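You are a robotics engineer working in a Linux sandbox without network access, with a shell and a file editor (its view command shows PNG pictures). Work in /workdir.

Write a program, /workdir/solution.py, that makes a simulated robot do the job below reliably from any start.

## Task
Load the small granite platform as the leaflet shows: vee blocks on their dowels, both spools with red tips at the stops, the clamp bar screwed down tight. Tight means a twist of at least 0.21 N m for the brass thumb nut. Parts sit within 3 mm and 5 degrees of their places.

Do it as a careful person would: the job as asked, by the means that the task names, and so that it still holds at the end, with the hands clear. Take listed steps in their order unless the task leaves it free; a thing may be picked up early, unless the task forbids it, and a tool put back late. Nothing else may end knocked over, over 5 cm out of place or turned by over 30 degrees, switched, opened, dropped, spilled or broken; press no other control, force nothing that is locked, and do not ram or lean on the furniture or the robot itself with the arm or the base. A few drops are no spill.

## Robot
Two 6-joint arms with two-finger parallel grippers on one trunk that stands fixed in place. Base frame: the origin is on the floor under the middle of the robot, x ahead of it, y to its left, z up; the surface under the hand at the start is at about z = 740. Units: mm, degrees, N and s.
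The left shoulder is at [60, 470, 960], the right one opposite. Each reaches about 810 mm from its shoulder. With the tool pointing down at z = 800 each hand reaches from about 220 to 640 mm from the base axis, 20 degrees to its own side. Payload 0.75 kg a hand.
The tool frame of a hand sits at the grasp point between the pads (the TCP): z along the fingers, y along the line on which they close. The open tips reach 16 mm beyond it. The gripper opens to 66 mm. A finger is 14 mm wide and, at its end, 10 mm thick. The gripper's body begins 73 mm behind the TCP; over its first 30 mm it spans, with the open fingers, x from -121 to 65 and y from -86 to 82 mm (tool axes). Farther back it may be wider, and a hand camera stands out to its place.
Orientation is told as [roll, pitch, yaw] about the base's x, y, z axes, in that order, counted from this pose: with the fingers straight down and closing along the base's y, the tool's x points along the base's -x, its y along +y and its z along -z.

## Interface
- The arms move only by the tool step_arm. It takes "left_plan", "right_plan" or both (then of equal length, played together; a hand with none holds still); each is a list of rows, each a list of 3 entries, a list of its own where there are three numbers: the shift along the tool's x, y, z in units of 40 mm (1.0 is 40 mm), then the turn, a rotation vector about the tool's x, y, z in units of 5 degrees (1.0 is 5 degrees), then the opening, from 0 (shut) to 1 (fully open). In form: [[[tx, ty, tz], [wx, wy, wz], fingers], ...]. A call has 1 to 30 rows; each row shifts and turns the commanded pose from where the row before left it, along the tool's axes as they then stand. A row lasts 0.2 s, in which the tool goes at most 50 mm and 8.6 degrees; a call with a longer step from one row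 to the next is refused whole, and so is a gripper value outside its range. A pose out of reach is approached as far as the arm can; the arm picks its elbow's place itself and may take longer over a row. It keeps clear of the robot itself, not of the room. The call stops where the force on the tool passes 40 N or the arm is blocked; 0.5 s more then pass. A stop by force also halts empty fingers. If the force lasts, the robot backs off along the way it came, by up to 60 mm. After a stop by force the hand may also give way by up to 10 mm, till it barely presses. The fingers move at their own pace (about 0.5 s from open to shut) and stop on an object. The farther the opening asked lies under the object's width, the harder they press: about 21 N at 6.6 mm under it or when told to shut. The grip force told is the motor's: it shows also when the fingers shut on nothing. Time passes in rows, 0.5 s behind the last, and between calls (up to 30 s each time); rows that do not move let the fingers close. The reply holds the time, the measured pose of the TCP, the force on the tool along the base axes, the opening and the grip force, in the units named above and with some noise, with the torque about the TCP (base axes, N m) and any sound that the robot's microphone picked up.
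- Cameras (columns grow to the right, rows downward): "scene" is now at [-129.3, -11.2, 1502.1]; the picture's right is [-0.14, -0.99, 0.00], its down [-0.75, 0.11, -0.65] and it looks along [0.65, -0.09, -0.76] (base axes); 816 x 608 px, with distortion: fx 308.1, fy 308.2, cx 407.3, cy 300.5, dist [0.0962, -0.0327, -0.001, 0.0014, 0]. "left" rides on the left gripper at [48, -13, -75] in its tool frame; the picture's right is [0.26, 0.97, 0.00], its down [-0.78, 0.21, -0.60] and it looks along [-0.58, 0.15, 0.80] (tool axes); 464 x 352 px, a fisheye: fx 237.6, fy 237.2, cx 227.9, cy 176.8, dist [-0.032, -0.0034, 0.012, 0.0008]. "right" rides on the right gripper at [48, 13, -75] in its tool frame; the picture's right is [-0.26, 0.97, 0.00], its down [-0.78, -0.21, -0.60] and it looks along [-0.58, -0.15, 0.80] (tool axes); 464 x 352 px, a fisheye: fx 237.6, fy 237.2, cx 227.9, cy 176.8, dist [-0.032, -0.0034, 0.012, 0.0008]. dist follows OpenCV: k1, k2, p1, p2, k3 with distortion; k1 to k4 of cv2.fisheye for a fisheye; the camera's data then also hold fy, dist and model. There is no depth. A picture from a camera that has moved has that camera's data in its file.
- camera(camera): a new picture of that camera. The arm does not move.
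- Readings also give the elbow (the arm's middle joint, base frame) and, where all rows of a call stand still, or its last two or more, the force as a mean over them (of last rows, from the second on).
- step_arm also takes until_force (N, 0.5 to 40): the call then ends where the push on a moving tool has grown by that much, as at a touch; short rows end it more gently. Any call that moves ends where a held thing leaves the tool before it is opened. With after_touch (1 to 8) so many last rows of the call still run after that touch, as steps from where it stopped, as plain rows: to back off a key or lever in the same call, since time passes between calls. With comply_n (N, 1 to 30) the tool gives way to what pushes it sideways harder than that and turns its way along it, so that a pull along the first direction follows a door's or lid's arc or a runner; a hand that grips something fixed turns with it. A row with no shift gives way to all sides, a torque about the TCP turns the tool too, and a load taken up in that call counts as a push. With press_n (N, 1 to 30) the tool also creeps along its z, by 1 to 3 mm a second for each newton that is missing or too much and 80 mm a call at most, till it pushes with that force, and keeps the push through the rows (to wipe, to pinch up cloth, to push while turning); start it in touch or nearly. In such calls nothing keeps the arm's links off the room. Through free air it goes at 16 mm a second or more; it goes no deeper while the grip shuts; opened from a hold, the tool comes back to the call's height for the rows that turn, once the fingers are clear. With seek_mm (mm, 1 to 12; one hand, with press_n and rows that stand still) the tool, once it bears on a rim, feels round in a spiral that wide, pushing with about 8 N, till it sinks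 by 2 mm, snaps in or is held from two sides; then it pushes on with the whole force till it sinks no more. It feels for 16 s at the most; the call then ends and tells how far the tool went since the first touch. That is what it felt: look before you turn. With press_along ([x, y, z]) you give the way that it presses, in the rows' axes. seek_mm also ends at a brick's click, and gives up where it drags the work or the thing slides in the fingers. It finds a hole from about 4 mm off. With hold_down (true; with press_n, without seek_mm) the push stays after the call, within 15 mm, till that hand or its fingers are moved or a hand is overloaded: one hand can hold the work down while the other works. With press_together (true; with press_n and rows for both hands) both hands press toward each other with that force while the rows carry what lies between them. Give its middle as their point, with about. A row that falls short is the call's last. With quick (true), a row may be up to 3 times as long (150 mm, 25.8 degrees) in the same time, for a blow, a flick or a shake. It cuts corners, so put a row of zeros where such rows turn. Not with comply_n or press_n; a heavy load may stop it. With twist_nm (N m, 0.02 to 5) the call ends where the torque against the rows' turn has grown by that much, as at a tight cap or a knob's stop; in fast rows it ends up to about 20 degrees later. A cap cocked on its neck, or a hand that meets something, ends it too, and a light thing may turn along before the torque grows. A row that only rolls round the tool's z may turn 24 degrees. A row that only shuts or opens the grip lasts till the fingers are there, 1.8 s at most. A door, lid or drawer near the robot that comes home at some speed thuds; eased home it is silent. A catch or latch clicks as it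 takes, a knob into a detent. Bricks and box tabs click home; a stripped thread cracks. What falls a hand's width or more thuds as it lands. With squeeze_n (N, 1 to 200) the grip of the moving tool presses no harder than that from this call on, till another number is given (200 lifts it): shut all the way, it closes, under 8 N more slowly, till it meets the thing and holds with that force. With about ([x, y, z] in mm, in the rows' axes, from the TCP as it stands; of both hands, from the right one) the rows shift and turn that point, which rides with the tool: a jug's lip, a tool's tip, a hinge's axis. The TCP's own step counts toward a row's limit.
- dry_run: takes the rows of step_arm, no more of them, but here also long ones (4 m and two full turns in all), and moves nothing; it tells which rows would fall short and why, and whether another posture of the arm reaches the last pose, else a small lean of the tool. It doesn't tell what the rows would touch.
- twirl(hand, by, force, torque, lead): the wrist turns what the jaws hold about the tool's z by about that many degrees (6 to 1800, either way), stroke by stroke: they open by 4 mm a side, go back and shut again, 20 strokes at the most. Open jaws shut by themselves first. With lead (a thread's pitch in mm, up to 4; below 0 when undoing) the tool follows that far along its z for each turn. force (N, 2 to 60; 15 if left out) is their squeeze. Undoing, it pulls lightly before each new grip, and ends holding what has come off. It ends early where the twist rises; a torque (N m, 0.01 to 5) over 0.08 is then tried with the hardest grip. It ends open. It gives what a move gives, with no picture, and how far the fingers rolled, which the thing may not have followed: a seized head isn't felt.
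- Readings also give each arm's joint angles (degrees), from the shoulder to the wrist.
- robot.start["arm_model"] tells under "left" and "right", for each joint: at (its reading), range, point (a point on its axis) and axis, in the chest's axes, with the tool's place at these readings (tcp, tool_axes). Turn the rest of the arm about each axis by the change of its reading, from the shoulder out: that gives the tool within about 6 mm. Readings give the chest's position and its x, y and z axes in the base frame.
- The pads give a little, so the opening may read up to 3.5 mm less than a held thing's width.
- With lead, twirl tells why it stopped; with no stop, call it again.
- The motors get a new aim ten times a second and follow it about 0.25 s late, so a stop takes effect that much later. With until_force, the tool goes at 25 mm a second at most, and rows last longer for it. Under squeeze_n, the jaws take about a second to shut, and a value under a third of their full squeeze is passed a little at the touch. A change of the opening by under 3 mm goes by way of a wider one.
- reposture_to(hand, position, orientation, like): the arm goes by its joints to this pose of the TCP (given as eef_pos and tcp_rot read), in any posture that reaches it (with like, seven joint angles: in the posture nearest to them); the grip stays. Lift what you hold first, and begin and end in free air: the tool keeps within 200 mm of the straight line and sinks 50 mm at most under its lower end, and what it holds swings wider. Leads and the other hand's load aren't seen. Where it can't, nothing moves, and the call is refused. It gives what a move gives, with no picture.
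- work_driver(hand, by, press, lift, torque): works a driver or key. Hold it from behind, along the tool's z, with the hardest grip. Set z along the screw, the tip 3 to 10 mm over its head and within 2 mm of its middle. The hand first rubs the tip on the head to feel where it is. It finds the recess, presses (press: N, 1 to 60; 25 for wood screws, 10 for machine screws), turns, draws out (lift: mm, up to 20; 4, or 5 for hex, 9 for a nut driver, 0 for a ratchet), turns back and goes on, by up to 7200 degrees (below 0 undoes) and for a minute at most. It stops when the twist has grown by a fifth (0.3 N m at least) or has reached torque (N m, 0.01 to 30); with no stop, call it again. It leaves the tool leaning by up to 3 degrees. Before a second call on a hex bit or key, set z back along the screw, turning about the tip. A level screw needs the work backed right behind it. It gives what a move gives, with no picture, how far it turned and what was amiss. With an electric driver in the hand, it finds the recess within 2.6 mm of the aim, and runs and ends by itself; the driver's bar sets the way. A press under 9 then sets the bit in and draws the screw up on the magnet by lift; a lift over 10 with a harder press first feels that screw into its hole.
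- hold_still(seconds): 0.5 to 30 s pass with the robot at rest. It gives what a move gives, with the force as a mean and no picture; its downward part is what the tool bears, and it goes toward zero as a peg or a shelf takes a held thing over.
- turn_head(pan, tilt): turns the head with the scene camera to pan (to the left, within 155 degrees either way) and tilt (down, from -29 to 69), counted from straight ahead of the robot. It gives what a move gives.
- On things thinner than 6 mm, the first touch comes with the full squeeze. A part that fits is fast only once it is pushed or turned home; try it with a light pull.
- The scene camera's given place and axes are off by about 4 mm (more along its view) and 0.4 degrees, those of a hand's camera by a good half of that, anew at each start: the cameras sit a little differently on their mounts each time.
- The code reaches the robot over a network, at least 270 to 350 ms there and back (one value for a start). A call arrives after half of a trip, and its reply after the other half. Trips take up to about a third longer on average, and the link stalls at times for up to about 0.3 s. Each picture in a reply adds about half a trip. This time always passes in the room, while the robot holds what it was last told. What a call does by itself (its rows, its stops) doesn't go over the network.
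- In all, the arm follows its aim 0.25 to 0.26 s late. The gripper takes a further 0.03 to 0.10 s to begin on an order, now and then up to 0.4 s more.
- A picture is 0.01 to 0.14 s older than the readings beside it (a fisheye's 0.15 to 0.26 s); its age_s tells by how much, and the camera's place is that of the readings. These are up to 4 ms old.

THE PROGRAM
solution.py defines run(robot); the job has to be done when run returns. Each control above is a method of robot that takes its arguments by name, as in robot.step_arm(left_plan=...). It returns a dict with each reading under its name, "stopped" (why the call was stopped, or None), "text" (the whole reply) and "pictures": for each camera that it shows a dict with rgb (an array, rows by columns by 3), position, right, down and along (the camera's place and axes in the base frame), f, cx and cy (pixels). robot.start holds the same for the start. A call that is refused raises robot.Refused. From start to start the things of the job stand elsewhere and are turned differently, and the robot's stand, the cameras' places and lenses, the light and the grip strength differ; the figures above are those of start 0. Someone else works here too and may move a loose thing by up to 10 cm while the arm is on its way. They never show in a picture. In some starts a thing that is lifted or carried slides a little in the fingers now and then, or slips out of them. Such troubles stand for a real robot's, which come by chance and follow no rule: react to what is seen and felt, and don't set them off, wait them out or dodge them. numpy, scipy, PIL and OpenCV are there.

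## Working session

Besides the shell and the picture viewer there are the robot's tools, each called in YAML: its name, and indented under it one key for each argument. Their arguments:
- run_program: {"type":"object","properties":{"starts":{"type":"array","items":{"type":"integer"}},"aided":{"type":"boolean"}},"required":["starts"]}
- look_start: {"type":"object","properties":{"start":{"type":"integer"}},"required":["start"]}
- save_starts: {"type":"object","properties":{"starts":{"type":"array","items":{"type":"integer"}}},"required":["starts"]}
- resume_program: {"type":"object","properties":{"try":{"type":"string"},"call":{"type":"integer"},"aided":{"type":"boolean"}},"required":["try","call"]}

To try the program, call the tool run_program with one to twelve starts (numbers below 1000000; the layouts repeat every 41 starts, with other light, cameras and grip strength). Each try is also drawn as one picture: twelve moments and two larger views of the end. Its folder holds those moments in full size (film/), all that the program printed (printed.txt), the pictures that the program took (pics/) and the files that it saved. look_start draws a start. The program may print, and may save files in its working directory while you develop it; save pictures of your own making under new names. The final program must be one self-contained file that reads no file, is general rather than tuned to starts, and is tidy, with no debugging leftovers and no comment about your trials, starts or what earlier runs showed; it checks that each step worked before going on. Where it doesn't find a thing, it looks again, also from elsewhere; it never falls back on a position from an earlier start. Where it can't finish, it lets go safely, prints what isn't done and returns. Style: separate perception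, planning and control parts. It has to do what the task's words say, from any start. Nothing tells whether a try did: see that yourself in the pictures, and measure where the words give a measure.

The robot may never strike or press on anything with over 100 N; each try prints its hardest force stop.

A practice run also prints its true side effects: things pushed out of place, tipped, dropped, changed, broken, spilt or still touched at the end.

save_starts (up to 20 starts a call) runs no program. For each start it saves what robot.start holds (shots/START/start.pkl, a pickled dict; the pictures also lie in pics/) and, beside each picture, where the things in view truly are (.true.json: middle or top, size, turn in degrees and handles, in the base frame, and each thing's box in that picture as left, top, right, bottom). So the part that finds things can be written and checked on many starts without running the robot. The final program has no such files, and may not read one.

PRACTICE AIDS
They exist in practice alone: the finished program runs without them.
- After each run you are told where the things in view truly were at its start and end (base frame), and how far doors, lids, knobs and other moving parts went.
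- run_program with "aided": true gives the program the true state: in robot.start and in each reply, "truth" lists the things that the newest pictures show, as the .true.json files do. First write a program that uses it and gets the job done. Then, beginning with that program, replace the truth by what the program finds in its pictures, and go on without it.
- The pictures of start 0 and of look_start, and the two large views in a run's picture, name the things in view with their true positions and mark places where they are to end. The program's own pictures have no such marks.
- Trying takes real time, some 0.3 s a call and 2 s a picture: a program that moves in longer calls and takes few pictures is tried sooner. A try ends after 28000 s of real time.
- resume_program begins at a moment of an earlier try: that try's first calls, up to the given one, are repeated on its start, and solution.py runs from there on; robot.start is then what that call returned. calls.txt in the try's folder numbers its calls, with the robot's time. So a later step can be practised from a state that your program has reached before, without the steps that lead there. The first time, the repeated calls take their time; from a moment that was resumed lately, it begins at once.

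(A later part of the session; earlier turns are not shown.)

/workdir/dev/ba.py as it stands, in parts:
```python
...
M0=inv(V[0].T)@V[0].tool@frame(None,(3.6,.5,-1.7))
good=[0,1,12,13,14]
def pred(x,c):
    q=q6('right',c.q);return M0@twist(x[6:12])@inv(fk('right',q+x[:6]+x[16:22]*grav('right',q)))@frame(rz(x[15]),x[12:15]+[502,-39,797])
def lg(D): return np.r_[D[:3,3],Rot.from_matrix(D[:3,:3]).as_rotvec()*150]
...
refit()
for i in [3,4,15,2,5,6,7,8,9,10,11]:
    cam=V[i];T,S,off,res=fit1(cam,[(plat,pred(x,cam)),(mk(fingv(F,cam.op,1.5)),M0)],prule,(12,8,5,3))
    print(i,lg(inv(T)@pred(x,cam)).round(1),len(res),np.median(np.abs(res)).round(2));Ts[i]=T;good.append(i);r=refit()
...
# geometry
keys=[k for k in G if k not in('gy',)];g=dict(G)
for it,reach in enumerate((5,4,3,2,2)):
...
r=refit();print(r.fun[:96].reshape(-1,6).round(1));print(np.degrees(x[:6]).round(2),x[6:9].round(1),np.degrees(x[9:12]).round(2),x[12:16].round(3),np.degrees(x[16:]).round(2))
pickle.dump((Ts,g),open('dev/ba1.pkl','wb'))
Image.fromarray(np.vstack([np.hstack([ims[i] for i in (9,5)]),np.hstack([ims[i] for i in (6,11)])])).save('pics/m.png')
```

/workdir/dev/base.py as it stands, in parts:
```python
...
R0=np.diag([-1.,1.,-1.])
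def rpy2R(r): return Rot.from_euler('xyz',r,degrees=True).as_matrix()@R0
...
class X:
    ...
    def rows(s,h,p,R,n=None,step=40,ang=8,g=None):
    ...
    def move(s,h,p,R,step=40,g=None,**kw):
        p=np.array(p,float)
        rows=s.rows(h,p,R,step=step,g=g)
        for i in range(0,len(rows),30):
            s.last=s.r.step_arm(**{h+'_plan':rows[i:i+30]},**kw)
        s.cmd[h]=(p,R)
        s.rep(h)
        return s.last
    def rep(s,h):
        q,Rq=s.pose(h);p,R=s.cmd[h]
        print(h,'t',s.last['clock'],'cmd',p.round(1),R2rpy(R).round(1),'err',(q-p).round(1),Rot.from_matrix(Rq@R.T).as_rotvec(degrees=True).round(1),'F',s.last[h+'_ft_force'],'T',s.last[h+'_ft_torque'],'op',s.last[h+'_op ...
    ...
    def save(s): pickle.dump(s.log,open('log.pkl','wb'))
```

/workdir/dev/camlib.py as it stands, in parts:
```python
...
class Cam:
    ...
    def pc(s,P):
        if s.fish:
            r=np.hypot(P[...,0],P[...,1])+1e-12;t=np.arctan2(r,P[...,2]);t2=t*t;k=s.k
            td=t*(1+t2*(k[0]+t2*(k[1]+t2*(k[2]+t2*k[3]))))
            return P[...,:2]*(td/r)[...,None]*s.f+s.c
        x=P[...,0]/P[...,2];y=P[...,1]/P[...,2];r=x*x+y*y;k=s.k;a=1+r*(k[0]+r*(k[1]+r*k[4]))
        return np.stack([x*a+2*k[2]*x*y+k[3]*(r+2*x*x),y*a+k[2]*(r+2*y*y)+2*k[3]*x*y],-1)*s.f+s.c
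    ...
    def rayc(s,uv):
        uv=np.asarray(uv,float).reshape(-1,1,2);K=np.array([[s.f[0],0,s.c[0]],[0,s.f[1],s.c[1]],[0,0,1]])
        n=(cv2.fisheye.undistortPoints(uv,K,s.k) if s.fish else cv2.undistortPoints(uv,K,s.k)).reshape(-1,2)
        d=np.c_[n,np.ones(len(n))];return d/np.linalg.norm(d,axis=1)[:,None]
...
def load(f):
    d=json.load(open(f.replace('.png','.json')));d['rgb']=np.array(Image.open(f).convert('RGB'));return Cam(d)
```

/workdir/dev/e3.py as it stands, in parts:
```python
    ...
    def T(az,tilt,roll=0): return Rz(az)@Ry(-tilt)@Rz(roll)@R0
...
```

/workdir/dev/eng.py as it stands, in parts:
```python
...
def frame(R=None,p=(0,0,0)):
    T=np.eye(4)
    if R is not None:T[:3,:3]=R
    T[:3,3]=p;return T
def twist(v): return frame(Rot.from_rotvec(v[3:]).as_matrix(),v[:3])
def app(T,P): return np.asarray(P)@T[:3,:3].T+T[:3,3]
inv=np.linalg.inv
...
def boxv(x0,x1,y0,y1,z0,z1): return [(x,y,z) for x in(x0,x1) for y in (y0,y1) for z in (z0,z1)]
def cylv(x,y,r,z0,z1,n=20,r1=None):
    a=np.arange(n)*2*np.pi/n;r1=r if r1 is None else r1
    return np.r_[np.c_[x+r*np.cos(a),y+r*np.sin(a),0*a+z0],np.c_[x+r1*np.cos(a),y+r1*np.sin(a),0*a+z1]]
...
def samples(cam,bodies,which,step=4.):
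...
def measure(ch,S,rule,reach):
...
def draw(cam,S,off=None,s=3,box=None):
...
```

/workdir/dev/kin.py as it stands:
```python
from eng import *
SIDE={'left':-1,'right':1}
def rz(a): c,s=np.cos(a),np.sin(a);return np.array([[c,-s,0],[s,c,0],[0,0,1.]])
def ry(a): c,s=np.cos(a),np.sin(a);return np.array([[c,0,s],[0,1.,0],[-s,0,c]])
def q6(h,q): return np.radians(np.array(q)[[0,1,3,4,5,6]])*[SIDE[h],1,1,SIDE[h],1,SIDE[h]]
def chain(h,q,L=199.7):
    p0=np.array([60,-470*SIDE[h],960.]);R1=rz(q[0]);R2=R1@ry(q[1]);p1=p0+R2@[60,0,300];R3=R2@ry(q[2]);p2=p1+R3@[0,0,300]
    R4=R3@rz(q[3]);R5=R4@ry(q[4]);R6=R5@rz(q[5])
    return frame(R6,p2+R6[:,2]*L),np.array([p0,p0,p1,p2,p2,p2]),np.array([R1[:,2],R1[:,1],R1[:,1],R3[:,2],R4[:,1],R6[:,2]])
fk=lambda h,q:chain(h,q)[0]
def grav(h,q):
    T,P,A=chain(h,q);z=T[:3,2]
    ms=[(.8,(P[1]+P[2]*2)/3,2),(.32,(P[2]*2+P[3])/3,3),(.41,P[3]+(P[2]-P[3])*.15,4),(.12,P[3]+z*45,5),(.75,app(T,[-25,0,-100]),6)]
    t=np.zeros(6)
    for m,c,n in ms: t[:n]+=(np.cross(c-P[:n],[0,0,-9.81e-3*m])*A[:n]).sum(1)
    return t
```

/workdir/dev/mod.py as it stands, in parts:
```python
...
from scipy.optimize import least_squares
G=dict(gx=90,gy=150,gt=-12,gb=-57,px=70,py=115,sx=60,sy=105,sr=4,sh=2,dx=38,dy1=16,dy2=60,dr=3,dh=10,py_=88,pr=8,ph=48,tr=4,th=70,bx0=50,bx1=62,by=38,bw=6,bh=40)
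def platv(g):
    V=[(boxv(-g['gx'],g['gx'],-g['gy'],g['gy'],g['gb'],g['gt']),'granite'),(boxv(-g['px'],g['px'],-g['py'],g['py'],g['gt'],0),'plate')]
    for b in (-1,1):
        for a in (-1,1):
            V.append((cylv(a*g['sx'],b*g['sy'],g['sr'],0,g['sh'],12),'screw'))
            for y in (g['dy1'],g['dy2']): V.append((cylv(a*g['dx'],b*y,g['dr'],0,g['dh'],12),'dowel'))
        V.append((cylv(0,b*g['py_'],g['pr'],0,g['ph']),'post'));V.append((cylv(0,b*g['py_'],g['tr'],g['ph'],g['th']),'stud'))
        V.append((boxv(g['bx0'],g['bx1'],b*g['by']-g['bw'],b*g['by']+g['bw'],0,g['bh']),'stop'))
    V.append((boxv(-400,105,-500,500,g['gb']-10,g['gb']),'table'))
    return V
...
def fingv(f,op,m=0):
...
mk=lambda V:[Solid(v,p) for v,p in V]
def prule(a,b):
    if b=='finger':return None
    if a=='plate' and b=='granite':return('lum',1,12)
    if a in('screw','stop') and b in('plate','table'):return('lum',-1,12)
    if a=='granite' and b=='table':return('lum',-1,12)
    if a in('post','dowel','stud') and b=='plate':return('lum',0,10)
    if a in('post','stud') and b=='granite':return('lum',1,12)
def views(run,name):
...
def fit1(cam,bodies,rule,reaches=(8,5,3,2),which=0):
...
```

View /workdir/pics/m.png

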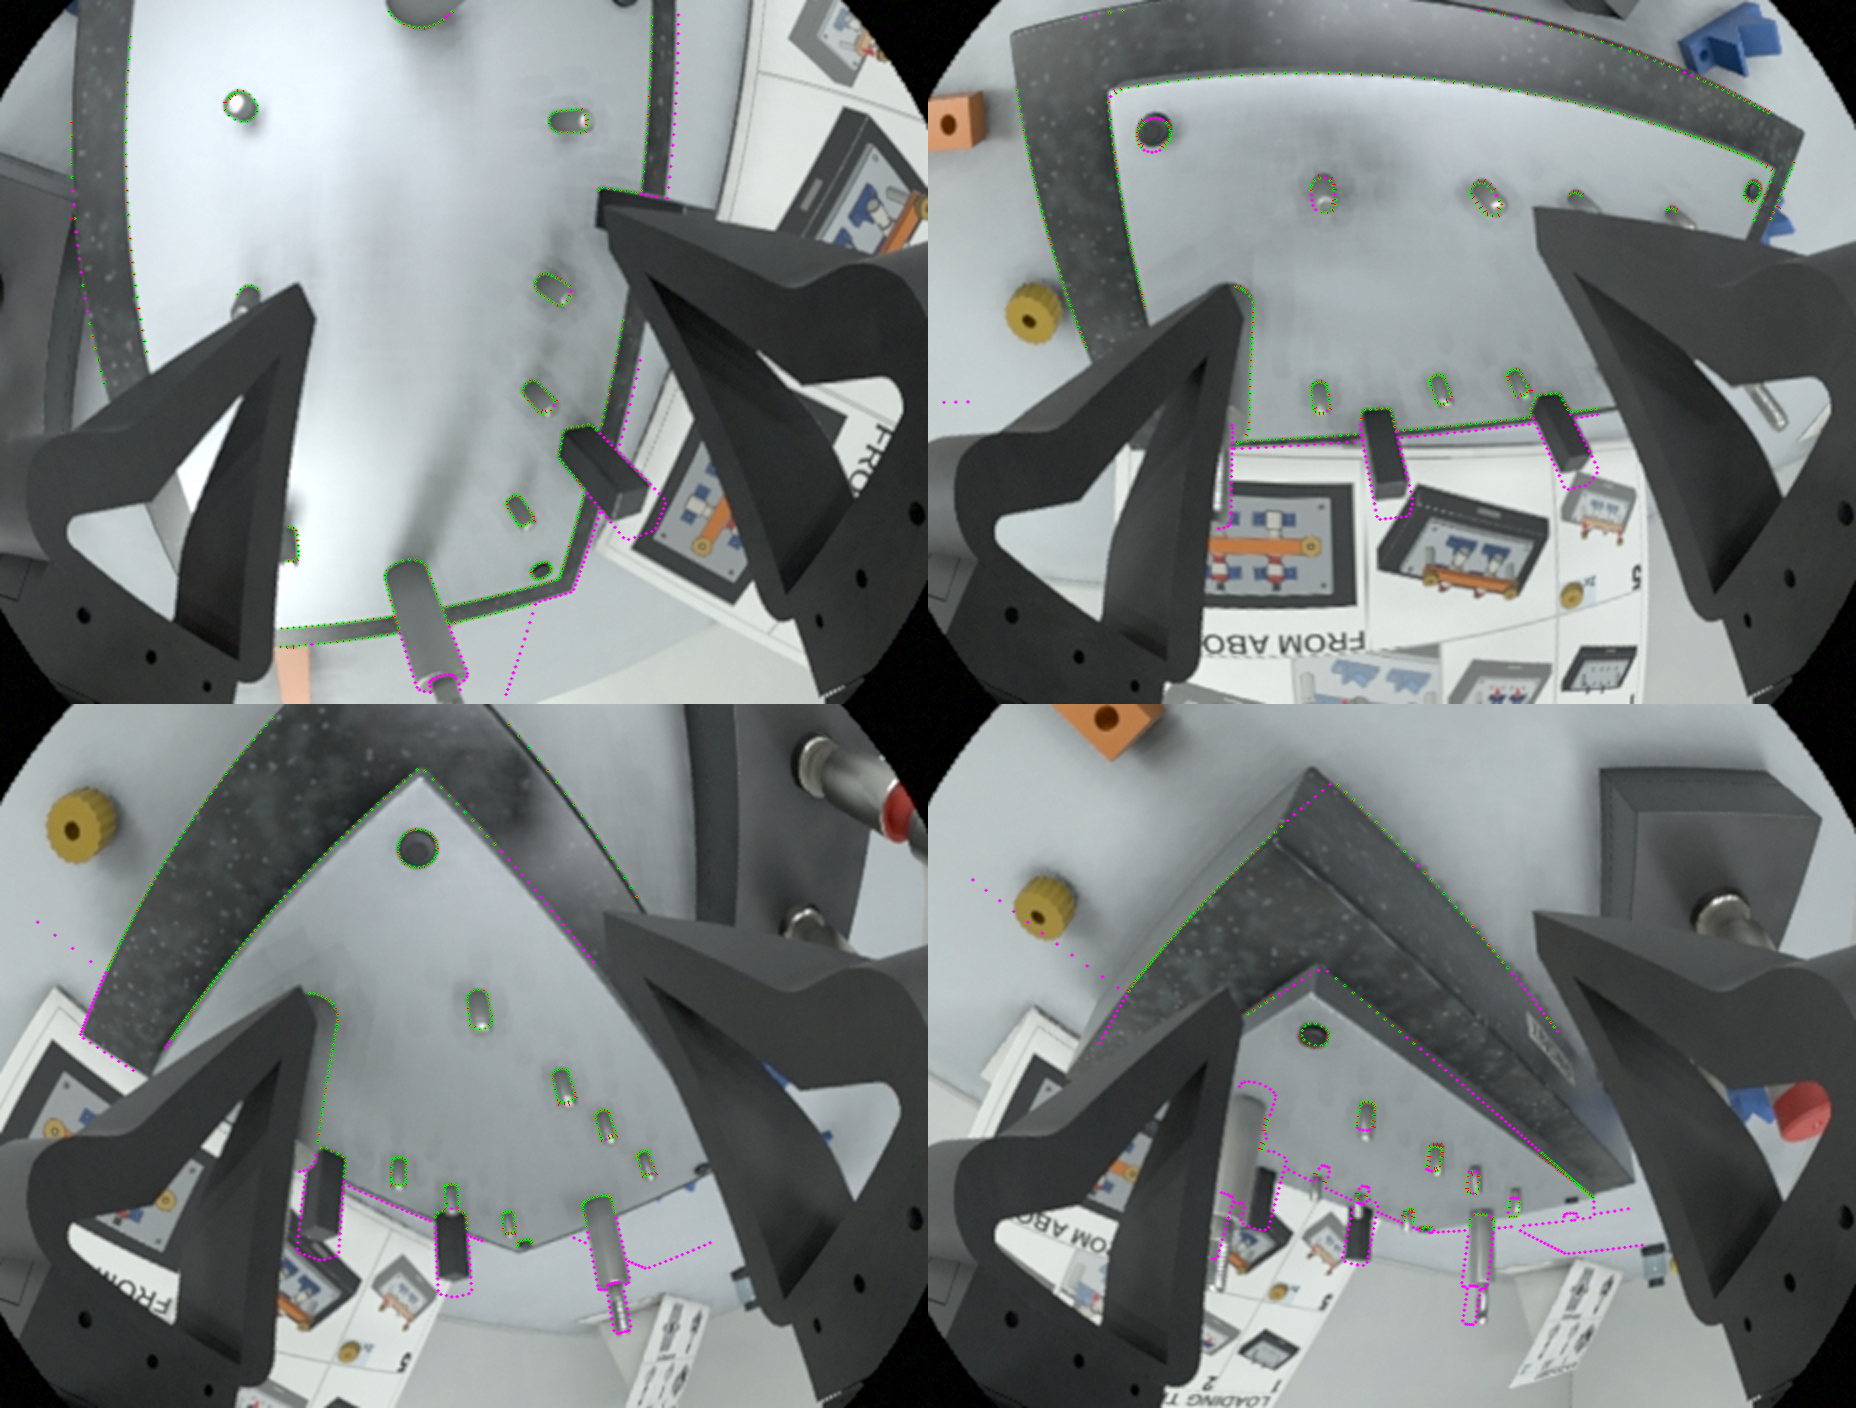

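```bash
cd /workdir; python3 - <<'EOF'
s=open('dev/mod.py').read()
s=s.replace("G=dict(gx=90,gy=150,gt=-12,gb=-57,px=70,py=115,sx=60,sy=105,sr=4,sh=2,dx=38,dy1=16,dy2=60,dr=3,dh=10,py_=88,pr=8,ph=48,tr=4,th=70,bx0=50,bx1=62,by=38,bw=6,bh=40)",
"G=dict(gx=90,gy=150,gt=-12,gb=-62,px=67.4,py=115,sx=56,sy=103,sr=4.3,sh=2.4,dx=38,dy1=16,dy2=60,dr=3,dh=10,py_=88,pr=8,ph=46.5,tr=4,th=71,bx0=52,bx1=62,by=38,bw=5.7,bh=37)")
s=s.replace("(boxv(-g['px'],g['px'],-g['py'],g['py'],g['gt'],0),'plate')]","(boxv(-g['px'],g['px'],-g['py'],g['py'],g['gt'],-.2),'side'),(boxv(-g['px'],g['px'],-g['py'],g['py'],-.2,0),'plate')]")
s=s.replace("if a=='plate' and b=='granite'","if a=='plate' and b in('granite','side')").replace("b in('plate','table'):","b in('plate','table','none'):").replace("b=='table':return","b in('table','none'):return").replace("and b=='plate':return('lum',0,10)","and b in('plate','table','none'):return('lum',0,10)")
s=s.replace("-400,105,","-400,200,")
open('dev/mod.py','w').write(s)
s=open('dev/ba.py').read()
s=s.replace("not in('gy',)","not in('py_',)").replace("(12,8,5,3)","(10,6,4,3)").replace("[502,-39,797]","[497,-39,802]").replace("good=[0,1,12,13,14]","Ts=pickle.load(open('dev/ba1.pkl','rb'))[0];good=[0,1,12,13,14,3,6,8,9,10]").replace("[3,4,15,2,5,6,7,8,9,10,11]","[2,4,15,5,7,11]").replace("(9,5)","(7,15)").replace("(6,11)","(4,11)").replace("ba1.pkl','wb'","ba2.pkl','wb'")
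open('dev/ba.py','w').write(s)
EOF
time python3 dev/ba.py | tail -27
```

```text
15 [ 1.6 -1.2  0.  -0.3  1.9 -0.8] 289 0.29
5 [ 0.2 -0.5 -1.1 -0.5  0.2 -0.8] 447 0.4
7 [-0.5  0.1 -1.7 -0.6 -1.2  0.2] 397 0.4
11 [ 1.  -0.4 -0.9  1.1  1.5  0.5] 306 0.33
[-0.64  1.34  0.93  0.7   2.3  -2.04] [-0.7  0.3  0.3] [0.27 0.3  0.02] [-3.877e+00  8.550e-01 -5.960e-01 -3.000e-03] [ 0.    0.01 -0.61  0.76 -0.13 -0.17]
0.168 
0.152 
0.145 
0.138 {'gx': 89.5, 'gy': 149.5, 'gt': -13.2, 'gb': -60.8, 'px': 67.5, 'py': 114.8, 'sx': 55.9, 'sy': 102.9, 'sr': 4.3, 'sh': 2.7, 'dx': 38.0, 'dy1': 16.0, 'dy2': 60.0, 'dr': 2.9, 'dh': 9.2, 'py_': 88.0, 'pr': 7.9, 'ph': 46.6, 'tr': 3.9, 'th': 71.7, 'bx0': 52.3, 'bx1': 63.1, 'by': 38.0, 'bw': 5.7, 'bh': 34.2}
0.138 {'gx': 89.5, 'gy': 149.5, 'gt': -13.2, 'gb': -60.8, 'px': 67.5, 'py': 114.8, 'sx': 55.9, 'sy': 102.9, 'sr': 4.3, 'sh': 2.7, 'dx': 38.0, 'dy1': 16.0, 'dy2': 60.0, 'dr': 2.9, 'dh': 9.2, 'py_': 88.0, 'pr': 7.9, 'ph': 46.6, 'tr': 3.9, 'th': 71.7, 'bx0': 52.3, 'bx1': 63.1, 'by': 38.0, 'bw': 5.7, 'bh': 34.2}
[[ 0.2  0.8 -0.6  0.  -0.1 -0. ]
 [ 0.8  0.3  0.7 -0.  -0.5 -0.1]
 [-0.1  1.7  2.3  0.8  0.1  0.1]
 [ 0.7 -0.1 -0.2 -0.  -0.4  0.1]
 [-6.3 -5.3 -7.1 -2.2  2.3  0.1]
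 [-2.9 -0.4  8.8 -0.1 12.5 -0.2]
 [-0.5  0.1  0.4  0.3 -0.1  0.9]
 [ 1.   0.6  0.6 -0.3 -0.4  0.1]
 [ 0.2  0.5  0.3 -0.1 -0.1 -0.6]
 [-0.1 -1.4  0.3  0.1 -0.1  0.5]
 [-0.2  0.1 -0.2  0.2 -0.4  0.6]
 [-0.3 -0.4 -0.4  0.6 -0.  -0.2]
 [ 2.  -0.4 -0.   0.3  0.9 -0.1]
 [ 0.2 -0.5 -0.6 -0.  -0.1 -0.9]
 [-0.8  0.3 -0.5 -0.5 -0.  -0.1]
 [ 0.5 -0.  -0.4  0.7  0.4  0.7]]
[-0.56  1.52  0.27  0.77  2.12 -1.93] [-0.3  0.3 -0.1] [0.22 0.25 0.02] [-4.322e+00  1.615e+00 -1.300e-01 -3.000e-03] [ 0.   -0.01 -0.41  0.25 -0.05  0.09]
real	0m47.543s
user	0m56.658s
sys	0m0.453s
```

```bash
cd /workdir; python3 - <<'EOF'
import sys;sys.path.insert(0,'dev')
from PIL import Image
import numpy as np
def z(f,c,r):
    a=np.array(Image.open('runs/'+f).convert('RGB').rotate(180));a=(255*(a/255.)**.7).astype('u1')
    return np.array(Image.fromarray(a).crop((c[0]-r,c[1]-r,c[0]+r,c[1]+r)).resize((480,480),Image.BICUBIC))
A=[z('004_start0/pics/068_left.png',(240,228),70),z('004_start0/pics/071_left.png',(230,215),65),z('004_start0/pics/066_left.png',(236,238),60),z('005_start0/pics/070_right.png',(210,218),80)]
B=[z('005_start0/pics/053_right.png',(199,171),35),z('005_start0/pics/050_right.png',(221,222),35),z('005_start0/pics/056_right.png',(190,220),40),z('004_start0/pics/039_right.png',(200,70),50)]
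Image.fromarray(np.vstack([np.hstack(A),np.hstack(B)])).save('pics/m.png')
EOF
```

```text
(no output)
```

View /workdir/pics/m.png

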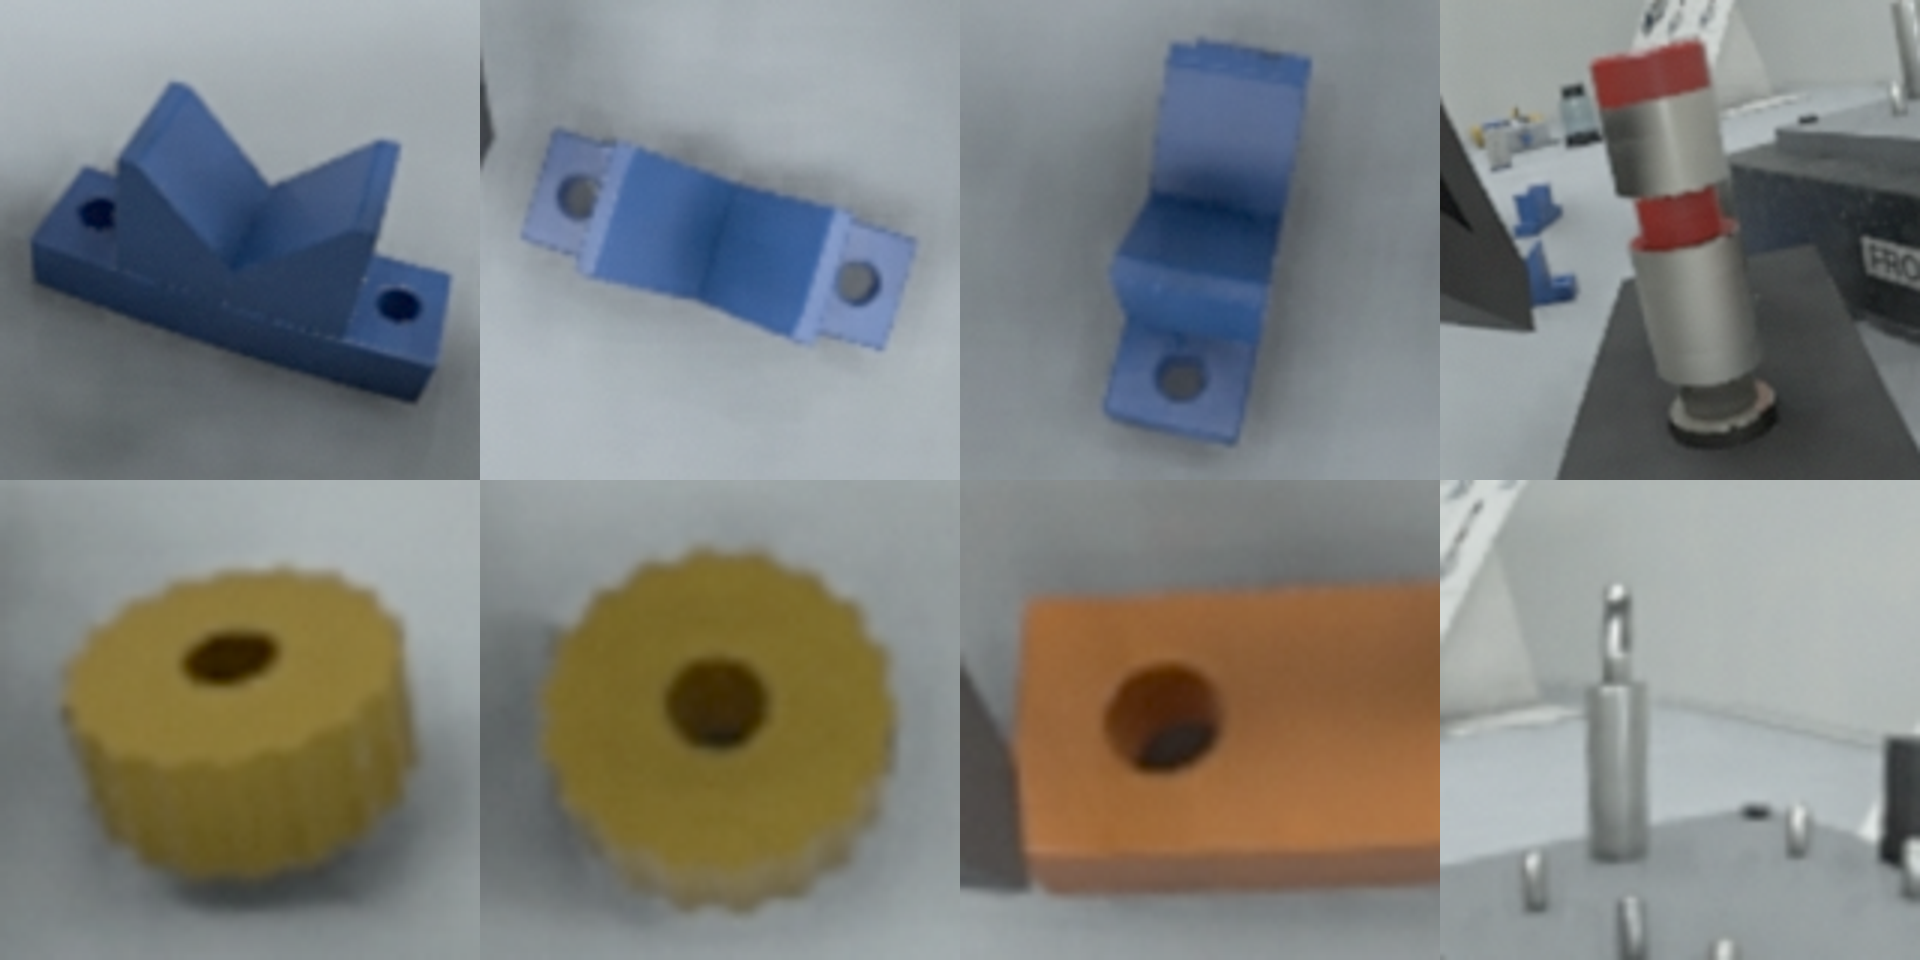

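```bash
cd /workdir; cat >> dev/mod.py <<'EOF'
def gba(V,Ts,g,build,rule,fixed,occl,reaches=(5,4,3,2,2),shared=False,up=None,prior=.05):
    """V cams, Ts cam_from_body; build(g,cam)->[(verts,paint)]"""
    keys=[k for k in g if k not in fixed];g=dict(g);Ts=list(Ts);nk=len(keys)
    for reach in reaches:
        obs=[];ims=[]
        for i,cam in enumerate(V):
            m=mk(build(g,cam));S=samples(cam,[(m,Ts[i])]+occl(cam),0,2.5);off,st=measure(cam.ch,S,rule,reach);k=np.isfinite(off)
            base=np.cumsum([0]+[len(s.V) for s in m]);key=S['key'][k];si=key[:,0].astype(int)
            obs.append((base[si]+key[:,1].astype(int),base[si]+key[:,2].astype(int),key[:,3:],S['uv'][k]+S['n'][k]*off[k,None],S['n'][k]));ims.append((cam,S,off))
        def pose(v,i): return Ts[i]@twist(v[nk+6*(0 if shared else i):][:6]*[1,1,1,.01,.01,.01])
        def f(v):
            gg=dict(g);gg.update({k:g[k]+d for k,d in zip(keys,v)});out=[v*prior]
            for i,(a,b,t,tg,n) in enumerate(obs):
                A=np.concatenate([a for a,_ in build(gg,V[i])]);T=pose(v,i)
                out.append(((V[i].pc(app(T,A[a]*(1-t)+A[b]*t))-tg)*n).sum(1))
                if up is not None: out.append((T[:3,2]-up[i])*100)
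            return np.concatenate(out)
        r=least_squares(f,np.zeros(nk+6*(1 if shared else len(V))),loss='cauchy',f_scale=reach/4,max_nfev=10)
        g.update({k:g[k]+d for k,d in zip(keys,r.x)});Ts=[pose(r.x,i) for i in range(len(V))]
    print(np.median(np.abs(r.fun)).round(3),{k:round(float(v),2) for k,v in g.items()})
    return Ts,g,ims
def crop(cam,S,off,size=400):
    lo,hi=S['uv'].min(0),S['uv'].max(0);c=(lo+hi)/2;r=max(hi-lo)/2+8;s=int(np.clip(np.ceil(size/2/r),1,8))
    im=np.pad(draw(cam,S,off,s),((300*s,)*2,(300*s,)*2,(0,0)));a=((c-r+300)*s).astype(int);n=int(2*r*s)
    return cv2.resize(im[a[1]:a[1]+n,a[0]:a[0]+n],(size,size),interpolation=cv2.INTER_AREA)[::-1,::-1]
def sheet(ims,cols,out='/workdir/pics/m.png'):
    ims=list(ims)+[ims[0]*0]*(-len(ims)%cols);Image.fromarray(np.vstack([np.hstack(ims[i:i+cols]) for i in range(0,len(ims),cols)])).save(out)
EOF
cat > dev/ba2.py <<'EOF'
import sys;sys.path.insert(0,'dev')
from mod import *
from kin import *
def mount(cam): return inv(cam.T)@cam.tool@frame(None,(3.6,.5,-1.7))
occl=lambda cam:[(mk(fingv(F,cam.op,3)),mount(cam))]
def snap(cam,T,centre,chn,thr):
    m=(cam.ch[chn]>thr).astype('u1');n,lab,st,cen=cv2.connectedComponentsWithStats(m);c=app(T,centre);u=cam.pc(c)
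    i=min((i for i in range(1,n) if st[i,4]>150),key=lambda i:np.linalg.norm(cen[i]-u));d=cam.rayc(cen[i])[0]
    return frame(None,d*np.linalg.norm(c)-c)@T
def vee(g,cam):
    V=[(boxv(-g['L'],g['L'],-g['W'],g['W'],0,g['hf']),'blue')]
    for s in(-1,1):
        V.append(([(s*x,y,z) for x,z in[(0,5),(g['vo'],5),(g['vo'],g['ht']),(g['vi'],g['ht']),(0,g['vb'])] for y in(-g['W'],g['W'])],'blue'))
        V.append((cylv(s*g['hx'],0,g['hr'],g['hf'],g['hf']+.02),'hole'))
    return V
def vrule(a,b):
    if a=='blue' and b=='none':return('lum',-1,10)
    if a=='hole' and b=='blue':return('lum',-1,5)
V=views('004_start0','left')[1:5];W=frame(rz(np.radians(57)),(349,316,740))
Ts=[snap(c,inv(c.T)@W,[0,0,11],'blue',80) for c in V]
g=dict(L=29,W=9,hf=9,vo=17,ht=30,vi=15,vb=14,hx=22,hr=3.3)
Ts=[fit1(c,[(mk(vee(g,c)),T)]+occl(c),vrule,(10,8,6))[0] for c,T in zip(V,Ts)]
Ts,g,ims=gba(V,Ts,g,vee,vrule,['hx'],occl);out=[crop(*i) for i in ims]
x=np.radians([-0.56,1.52,0.27,0.77,2.12,-1.93]);cx=np.radians([0,0,-.41,.25,-.05,.09])
R=views('005_start0','right')
def true(c,W): q=q6('right',c.q);return mount(c)@inv(fk('right',q+x+cx*grav('right',q)))@W
def nut(g,cam): return [(cylv(0,0,g['r'],g['z0'],g['z1']),'brass'),(cylv(0,0,g['hr'],g['z1'],g['z1']+.02),'hole'),(cylv(0,0,g['hub'],0,g['z0']),'brass')]
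def nrule(a,b):
    if a=='brass' and b=='none':return('warm',1,10)
    if a=='hole' and b=='brass':return('lum',-1,5)
V=R[5:8];Ts=[true(c,frame(None,(534,-240,740))) for c in V];up=[T[:3,2] for T in Ts];print([(snap(c,T,[0,0,11],'warm',80)-T)[:3,3].round(1) for c,T in zip(V,Ts)])
Ts=[snap(c,T,[0,0,11],'warm',80) for c,T in zip(V,Ts)]
Ts,g,ims=gba(V,Ts,dict(r=14.8,z0=5,z1=17,hr=4.3,hub=8),nut,nrule,['r','z1'],occl,up=up);out+=[crop(*i) for i in ims]
def bar(g,cam): return [(boxv(-g['L'],g['L'],-g['W'],g['W'],g['z0'],15),'brass')]+[(cylv(s*g['hx'],0,g['hr'],15,15.02),'hole') for s in(-1,1)]
V=[R[7],R[9],R[10]];Ts=[true(c,frame(rz(np.radians(81)),(418,-339,740))) for c in V];up=[T[:3,2] for T in Ts]
Ts,g,ims=gba(V,Ts,dict(L=100,W=11,z0=2,hx=88,hr=5),bar,nrule,['hx'],occl,(10,8,5,3,2),up=up);out+=[crop(*i) for i in ims]
def spool(g,cam): return [(cylv(0,0,11,g['a'],100),'red'),(cylv(0,0,11,g['b'],g['a']),'steel'),(cylv(0,0,g['r1'],g['c'],g['b']),'red'),(cylv(0,0,11,g['d'],g['c']),'steel'),(cylv(0,0,g['r2'],g['e'],g['d']),'neck'),(cylv(0,0,11,22,g['e']),'steel')]
def srule(a,b):
    if a=='red':return('red',1,10)
    if b=='red':return('red',-1,10)
    if a=='steel':return('lum',0,10)
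V=[R[12],R[13],views('004_start0','right')[2]];Ts=[true(c,frame(None,(318,-83,753))) for c in V];up=[T[:3,2] for T in Ts]
Ts,g,ims=gba(V,Ts,dict(a=92,b=76,c=66,d=38,e=26,r1=8,r2=8),spool,srule,[],occl,(10,8,5,3,2),up=up);out+=[crop(*i) for i in ims[:2]]
sheet(out,4)
EOF
time python3 dev/ba2.py
```

```text
0.101 {'L': 28.93, 'W': 8.91, 'hf': 9.57, 'vo': 16.06, 'ht': 29.5, 'vi': 13.2, 'vb': 16.56, 'hx': 22.0, 'hr': 3.41}
[array([-1.6, -6.6, -1. ]), array([ -1.2, -10.2,   0.7]), array([-1.9, -9.8,  4.5])]
0.178 {'r': 14.8, 'z0': 4.73, 'z1': 17.0, 'hr': 4.29, 'hub': 8.0}
0.087 {'L': 99.41, 'W': 10.49, 'z0': 2.95, 'hx': 88.0, 'hr': 4.51}
0.298 {'a': 97.22, 'b': 78.63, 'c': 71.37, 'd': 31.54, 'e': 30.41, 'r1': 7.96, 'r2': 8.0}
real	0m12.638s
user	0m15.407s
sys	0m1.121s
```

View /workdir/pics/m.png

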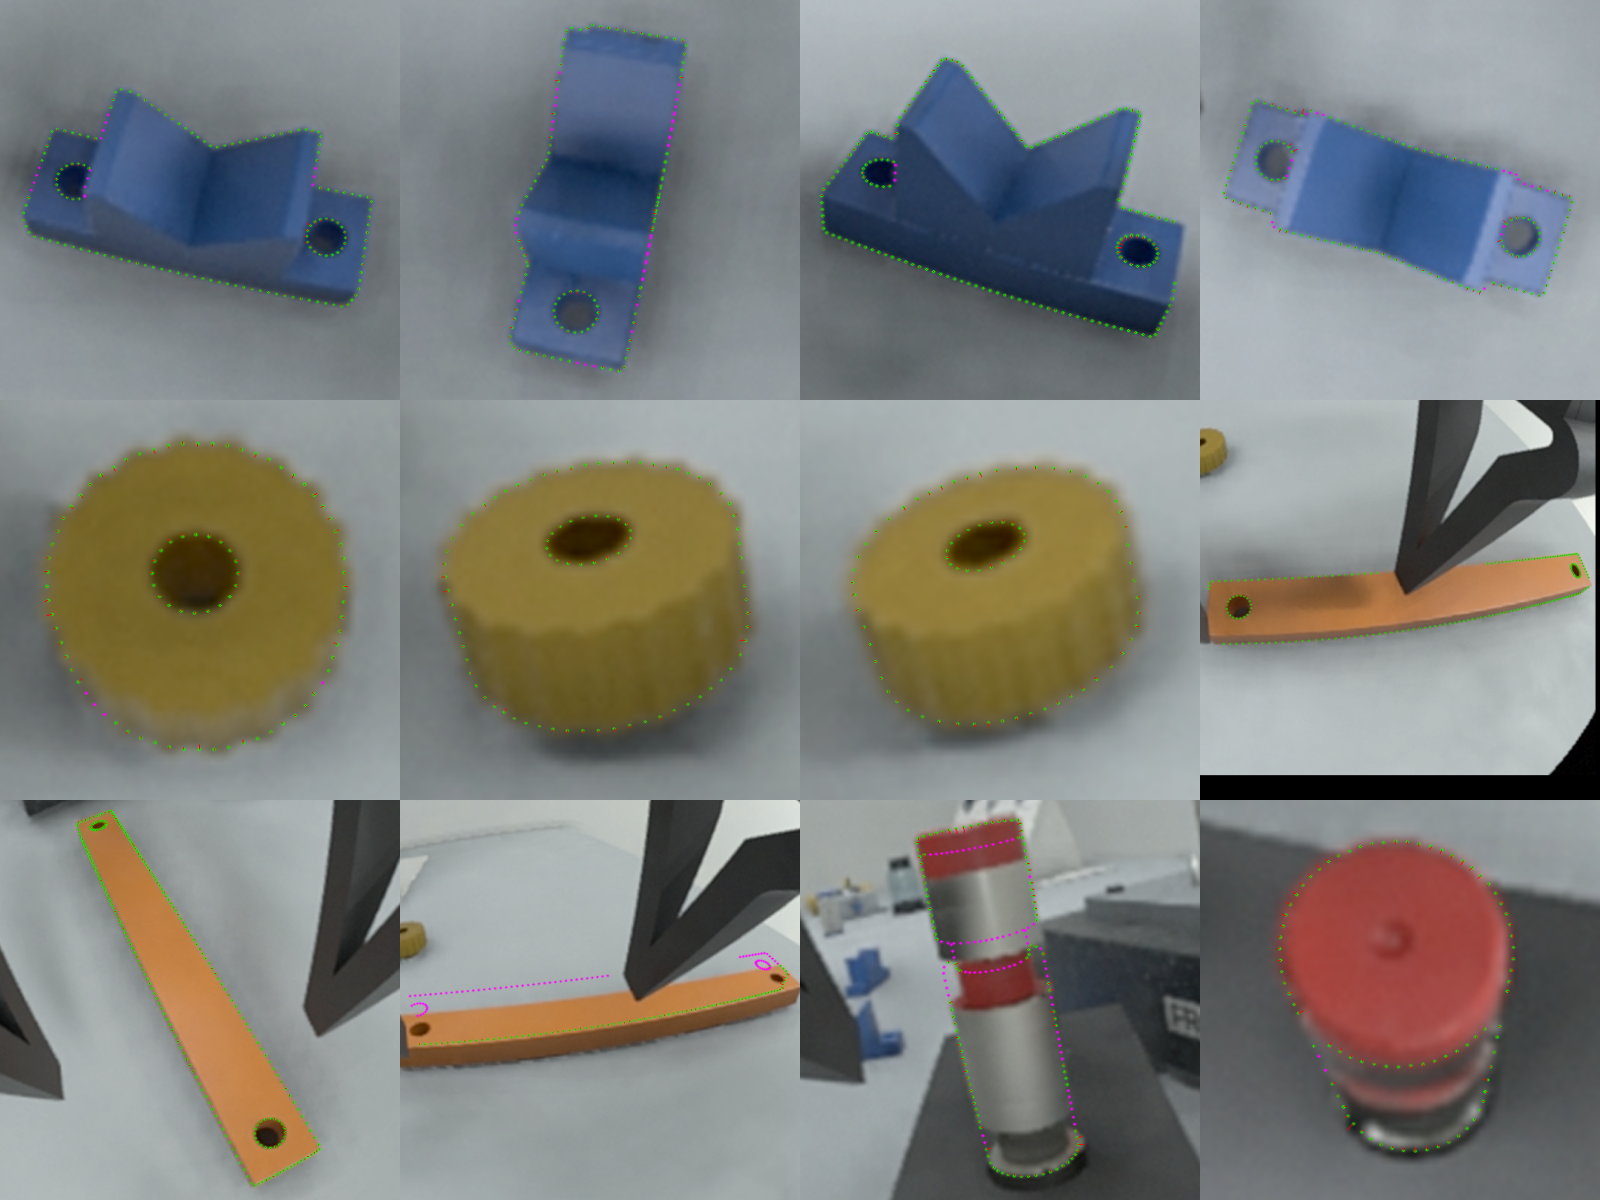

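```bash
cd /workdir
cat > dev/e4.py <<'EOF'
def run(robot):
    x=X(robot);h='right';out=[]
    x.move('left',[300,400,1000],rpy2R([0,0,0]))
    def goq(q,n=1,still=0,tag=''):
        T=fk(h,q);x.last=robot.step_arm(right_plan=x.rows(h,T[:3,3],T[:3,:3],n=n)+[[[0,0,0],[0,0,0],1.]]*still);x.cmd[h]=(T[:3,3],T[:3,:3])
        out.append((tag,q.copy(),dict(x.last,pictures=None,truth=None)))
    for k,q0 in enumerate(([20,55,80,10,55,20],[25,15,135,0,35,30])):
        q0=np.radians(q0);q0[1]-=.25*(k==0);goq(q0,25,3,'go')
        q=q0.copy()
        for s in [1]*8+[-1]*14+[1]*10:
            q=q+s*np.radians(.25);goq(q,1,0,'st%d'%k)
        for _ in range(2):
            x.last=robot.hold_still(seconds=5);out.append(('hold',q.copy(),dict(x.last,pictures=None,truth=None)))
        for s in (-4,-4,4,4):
            q=q+s*np.radians(1);goq(q,2,0,'big');goq(q,1,2,'wait')
    x.move(h,[500,-400,850],rpy2R([0,0,0]));x.move(h,[540,-400,800],rpy2R([0,0,0]),g=0)
    p=np.array([540,-400,740.])
    x.last=robot.step_arm(right_plan=x.rows(h,p,R0,n=20),until_force=8);print(x.last['text']);x.rep(h)
    x.last=robot.hold_still(seconds=2);x.rep(h)
    for d in [.05]*5+[-.05]*10+[-.25]*3:
        x.last=robot.step_arm(right_plan=[[[0,0,d],[0,0,0],0]]);print(d*40,x.last['right_eef_pos'],x.last['right_tcp_rot'],x.last['right_ft_force'],x.last['stopped'])
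    r=robot.reposture_to(hand=h,position=[540,-400,850],orientation=[0,0,0]);print(r['right_eef_pos'],r['right_tcp_rot'],r['clock'],r['stopped'])
    print(robot.dry_run(right_plan=[[[-5,0,0],[0,0,0],1]]))
    pickle.dump(out,open('fr.pkl','wb'))
EOF
(cat dev/base.py dev/eng.py; grep -v "^from eng" dev/kin.py; cat dev/e4.py) > solution.py
```

```text
(no output)
```

run_program:
  starts: [0]

```text
start 0: the program ran to its end; ended at 158 s after 111 calls; force stops 0; side effects: none; picture: runs/006_start0/film.png
truly, at the start (base frame, mm): blue vee block middle [349.0, 316.0, 755.0], turned 57.0 degrees; blue vee block middle [305.0, 144.0, 755.0], turned 158.0 degrees; blue vee block middle [477.0, 176.0, 755.0], turned -23.0 degrees; blue vee block middle [378.0, 89.0, 755.0], turned 134.0 degrees; red-tipped spool middle [347.0, -19.0, 803.0], turned -115.0 degrees; red-tipped spool middle [318.0, -83.0, 803.0], turned -115.0 degrees; orange clamp bar middle [418.0, -339.0, 747.0], turned 81.0 degrees; brass thumb nut middle [282.0, -447.0, 748.0], turned 137.0 degrees; brass thumb nut middle [534.0, -240.0, 748.0], turned 51.0 degrees; twin spool pallet middle [332.0, -51.0, 757.0], turned -115.0 degrees
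truly, at the end (base frame, mm): blue vee block middle [349.0, 316.0, 755.0], turned 57.0 degrees; blue vee block middle [305.0, 144.0, 755.0], turned 158.0 degrees; blue vee block middle [477.0, 176.0, 755.0], turned -23.0 degrees; blue vee block middle [378.0, 89.0, 755.0], turned 134.0 degrees; red-tipped spool middle [347.0, -19.0, 803.0], turned -115.0 degrees; red-tipped spool middle [318.0, -83.0, 803.0], turned -115.0 degrees; orange clamp bar middle [393.0, -340.0, 747.0], turned 88.0 degrees; brass thumb nut middle [282.0, -447.0, 748.0], turned 137.0 degrees; brass thumb nut middle [534.0, -240.0, 748.0], turned 51.0 degrees; twin spool pallet middle [332.0, -51.0, 757.0], turned -115.0 degrees; new element middle [375.0, 730.0, 771.0], turned -90.0 degrees; leaflet middle [764.0, -32.0, 873.0], turned -99.0 degrees
osition: [-0.2, 0.1, 960.0]
chest axes: [[1.0, 0.0, 0.0002], [0.0, 1.0, -0.0001], [-0.0002, 0.0001, 1.0]]
head pan, tilt: [-8.3, 49.3]
stopped in row 19 (right hand): the force on the tool changed by as much as was asked; the commanded pose now lies on the row's line, as far along as the tool got
right t 135.0 cmd [ 540. -400.  800.] [0. 0. 0.] err [  0.1   4.  -44.1] [ 1.  -0.5 -0.1] F [0.4, 0.3, 5.1] T [-0.09, -0.14, -0.03] op 0.0 stopped in row 19 (right hand): the force on the tool changed by as much as was asked; the commanded pose now lies on the row's line, as far along as the tool got [] [8.4, 42.6, 0.0, 85.4, 1.1, 51.4, 7.7]
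right t 137.8 cmd [ 540. -400.  800.] [0. 0. 0.] err [  0.    4.1 -44. ] [ 1.  -0.5 -0.1] F [0.8, 0.0, 2.2] T [-0.05, 0.07, 0.03] op 0.0 None [] [8.4, 42.6, 0.0, 85.4, 1.1, 51.4, 7.7]
2.0 [540.0, -395.9, 756.0] [1.0, -0.5, -0.1] [-0.3, -1.4, 3.5] None
2.0 [540.2, -395.9, 755.9] [1.0, -0.6, -0.1] [-1.7, -0.2, 5.0] None
2.0 [540.3, -396.0, 755.7] [1.0, -0.7, -0.1] [-1.4, -1.4, 8.8] None
2.0 [540.3, -396.0, 755.7] [1.0, -0.7, -0.1] [-6.2, -0.8, 10.9] None
2.0 [540.3, -396.0, 755.6] [1.0, -0.7, -0.1] [-8.6, -1.7, 12.1] None
-2.0 [540.4, -396.0, 755.6] [1.0, -0.7, -0.1] [-4.0, -1.3, 13.2] None
-2.0 [540.3, -396.0, 755.6] [1.0, -0.7, -0.1] [-3.3, -1.1, 10.5] None
-2.0 [540.3, -396.0, 755.7] [1.0, -0.7, -0.1] [-2.7, -0.4, 9.0] None
-2.0 [540.2, -395.9, 755.9] [1.0, -0.7, -0.1] [-5.5, 0.1, 6.0] None
-2.0 [540.2, -395.9, 756.0] [1.0, -0.7, -0.1] [1.2, 0.0, 1.9] None
-2.0 [540.1, -395.9, 756.1] [1.0, -0.7, -0.1] [3.0, 0.3, -0.1] None
-2.0 [539.3, -396.0, 756.2] [1.0, -0.5, -0.1] [-1.7, 0.7, -1.8] None
-2.0 [538.4, -395.9, 756.4] [0.9, -0.2, -0.1] [-1.4, -0.9, -2.2] None
-2.0 [537.7, -396.3, 756.7] [0.9, 0.0, -0.1] [-0.6, 0.3, -2.7] None
-2.0 [537.8, -396.3, 757.0] [0.9, 0.0, -0.1] [4.3, 1.0, -2.6] None
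-10.0 [535.0, -396.4, 761.3] [0.8, 0.8, -0.1] [3.0, 0.4, -4.2] None
-10.0 [534.8, -396.5, 771.2] [0.8, 0.9, -0.1] [1.7, 1.0, -5.2] None
-10.0 [534.0, -396.6, 780.9] [0.8, 1.0, -0.1] [-0.3, 0.6, -5.2] None
[531.1, -399.9, 823.9] [-0.3, 3.0, 0.1] 157.7 None
{'stopped': None, 'text': 'right hand would fall short: row 1 (row 1: joint 2 at its end (1 is at the shoulder); short by 85.0 mm and 0.0 degrees; no clear posture reaches the last pose from here)', 'right hand would fall short': 'row 1 (row 1: joint 2 at its end (1 is at the shoulder); short by 85.0 mm and 0.0 degrees; no clear posture reaches the last pose from here)', 'pictures': {}}
```

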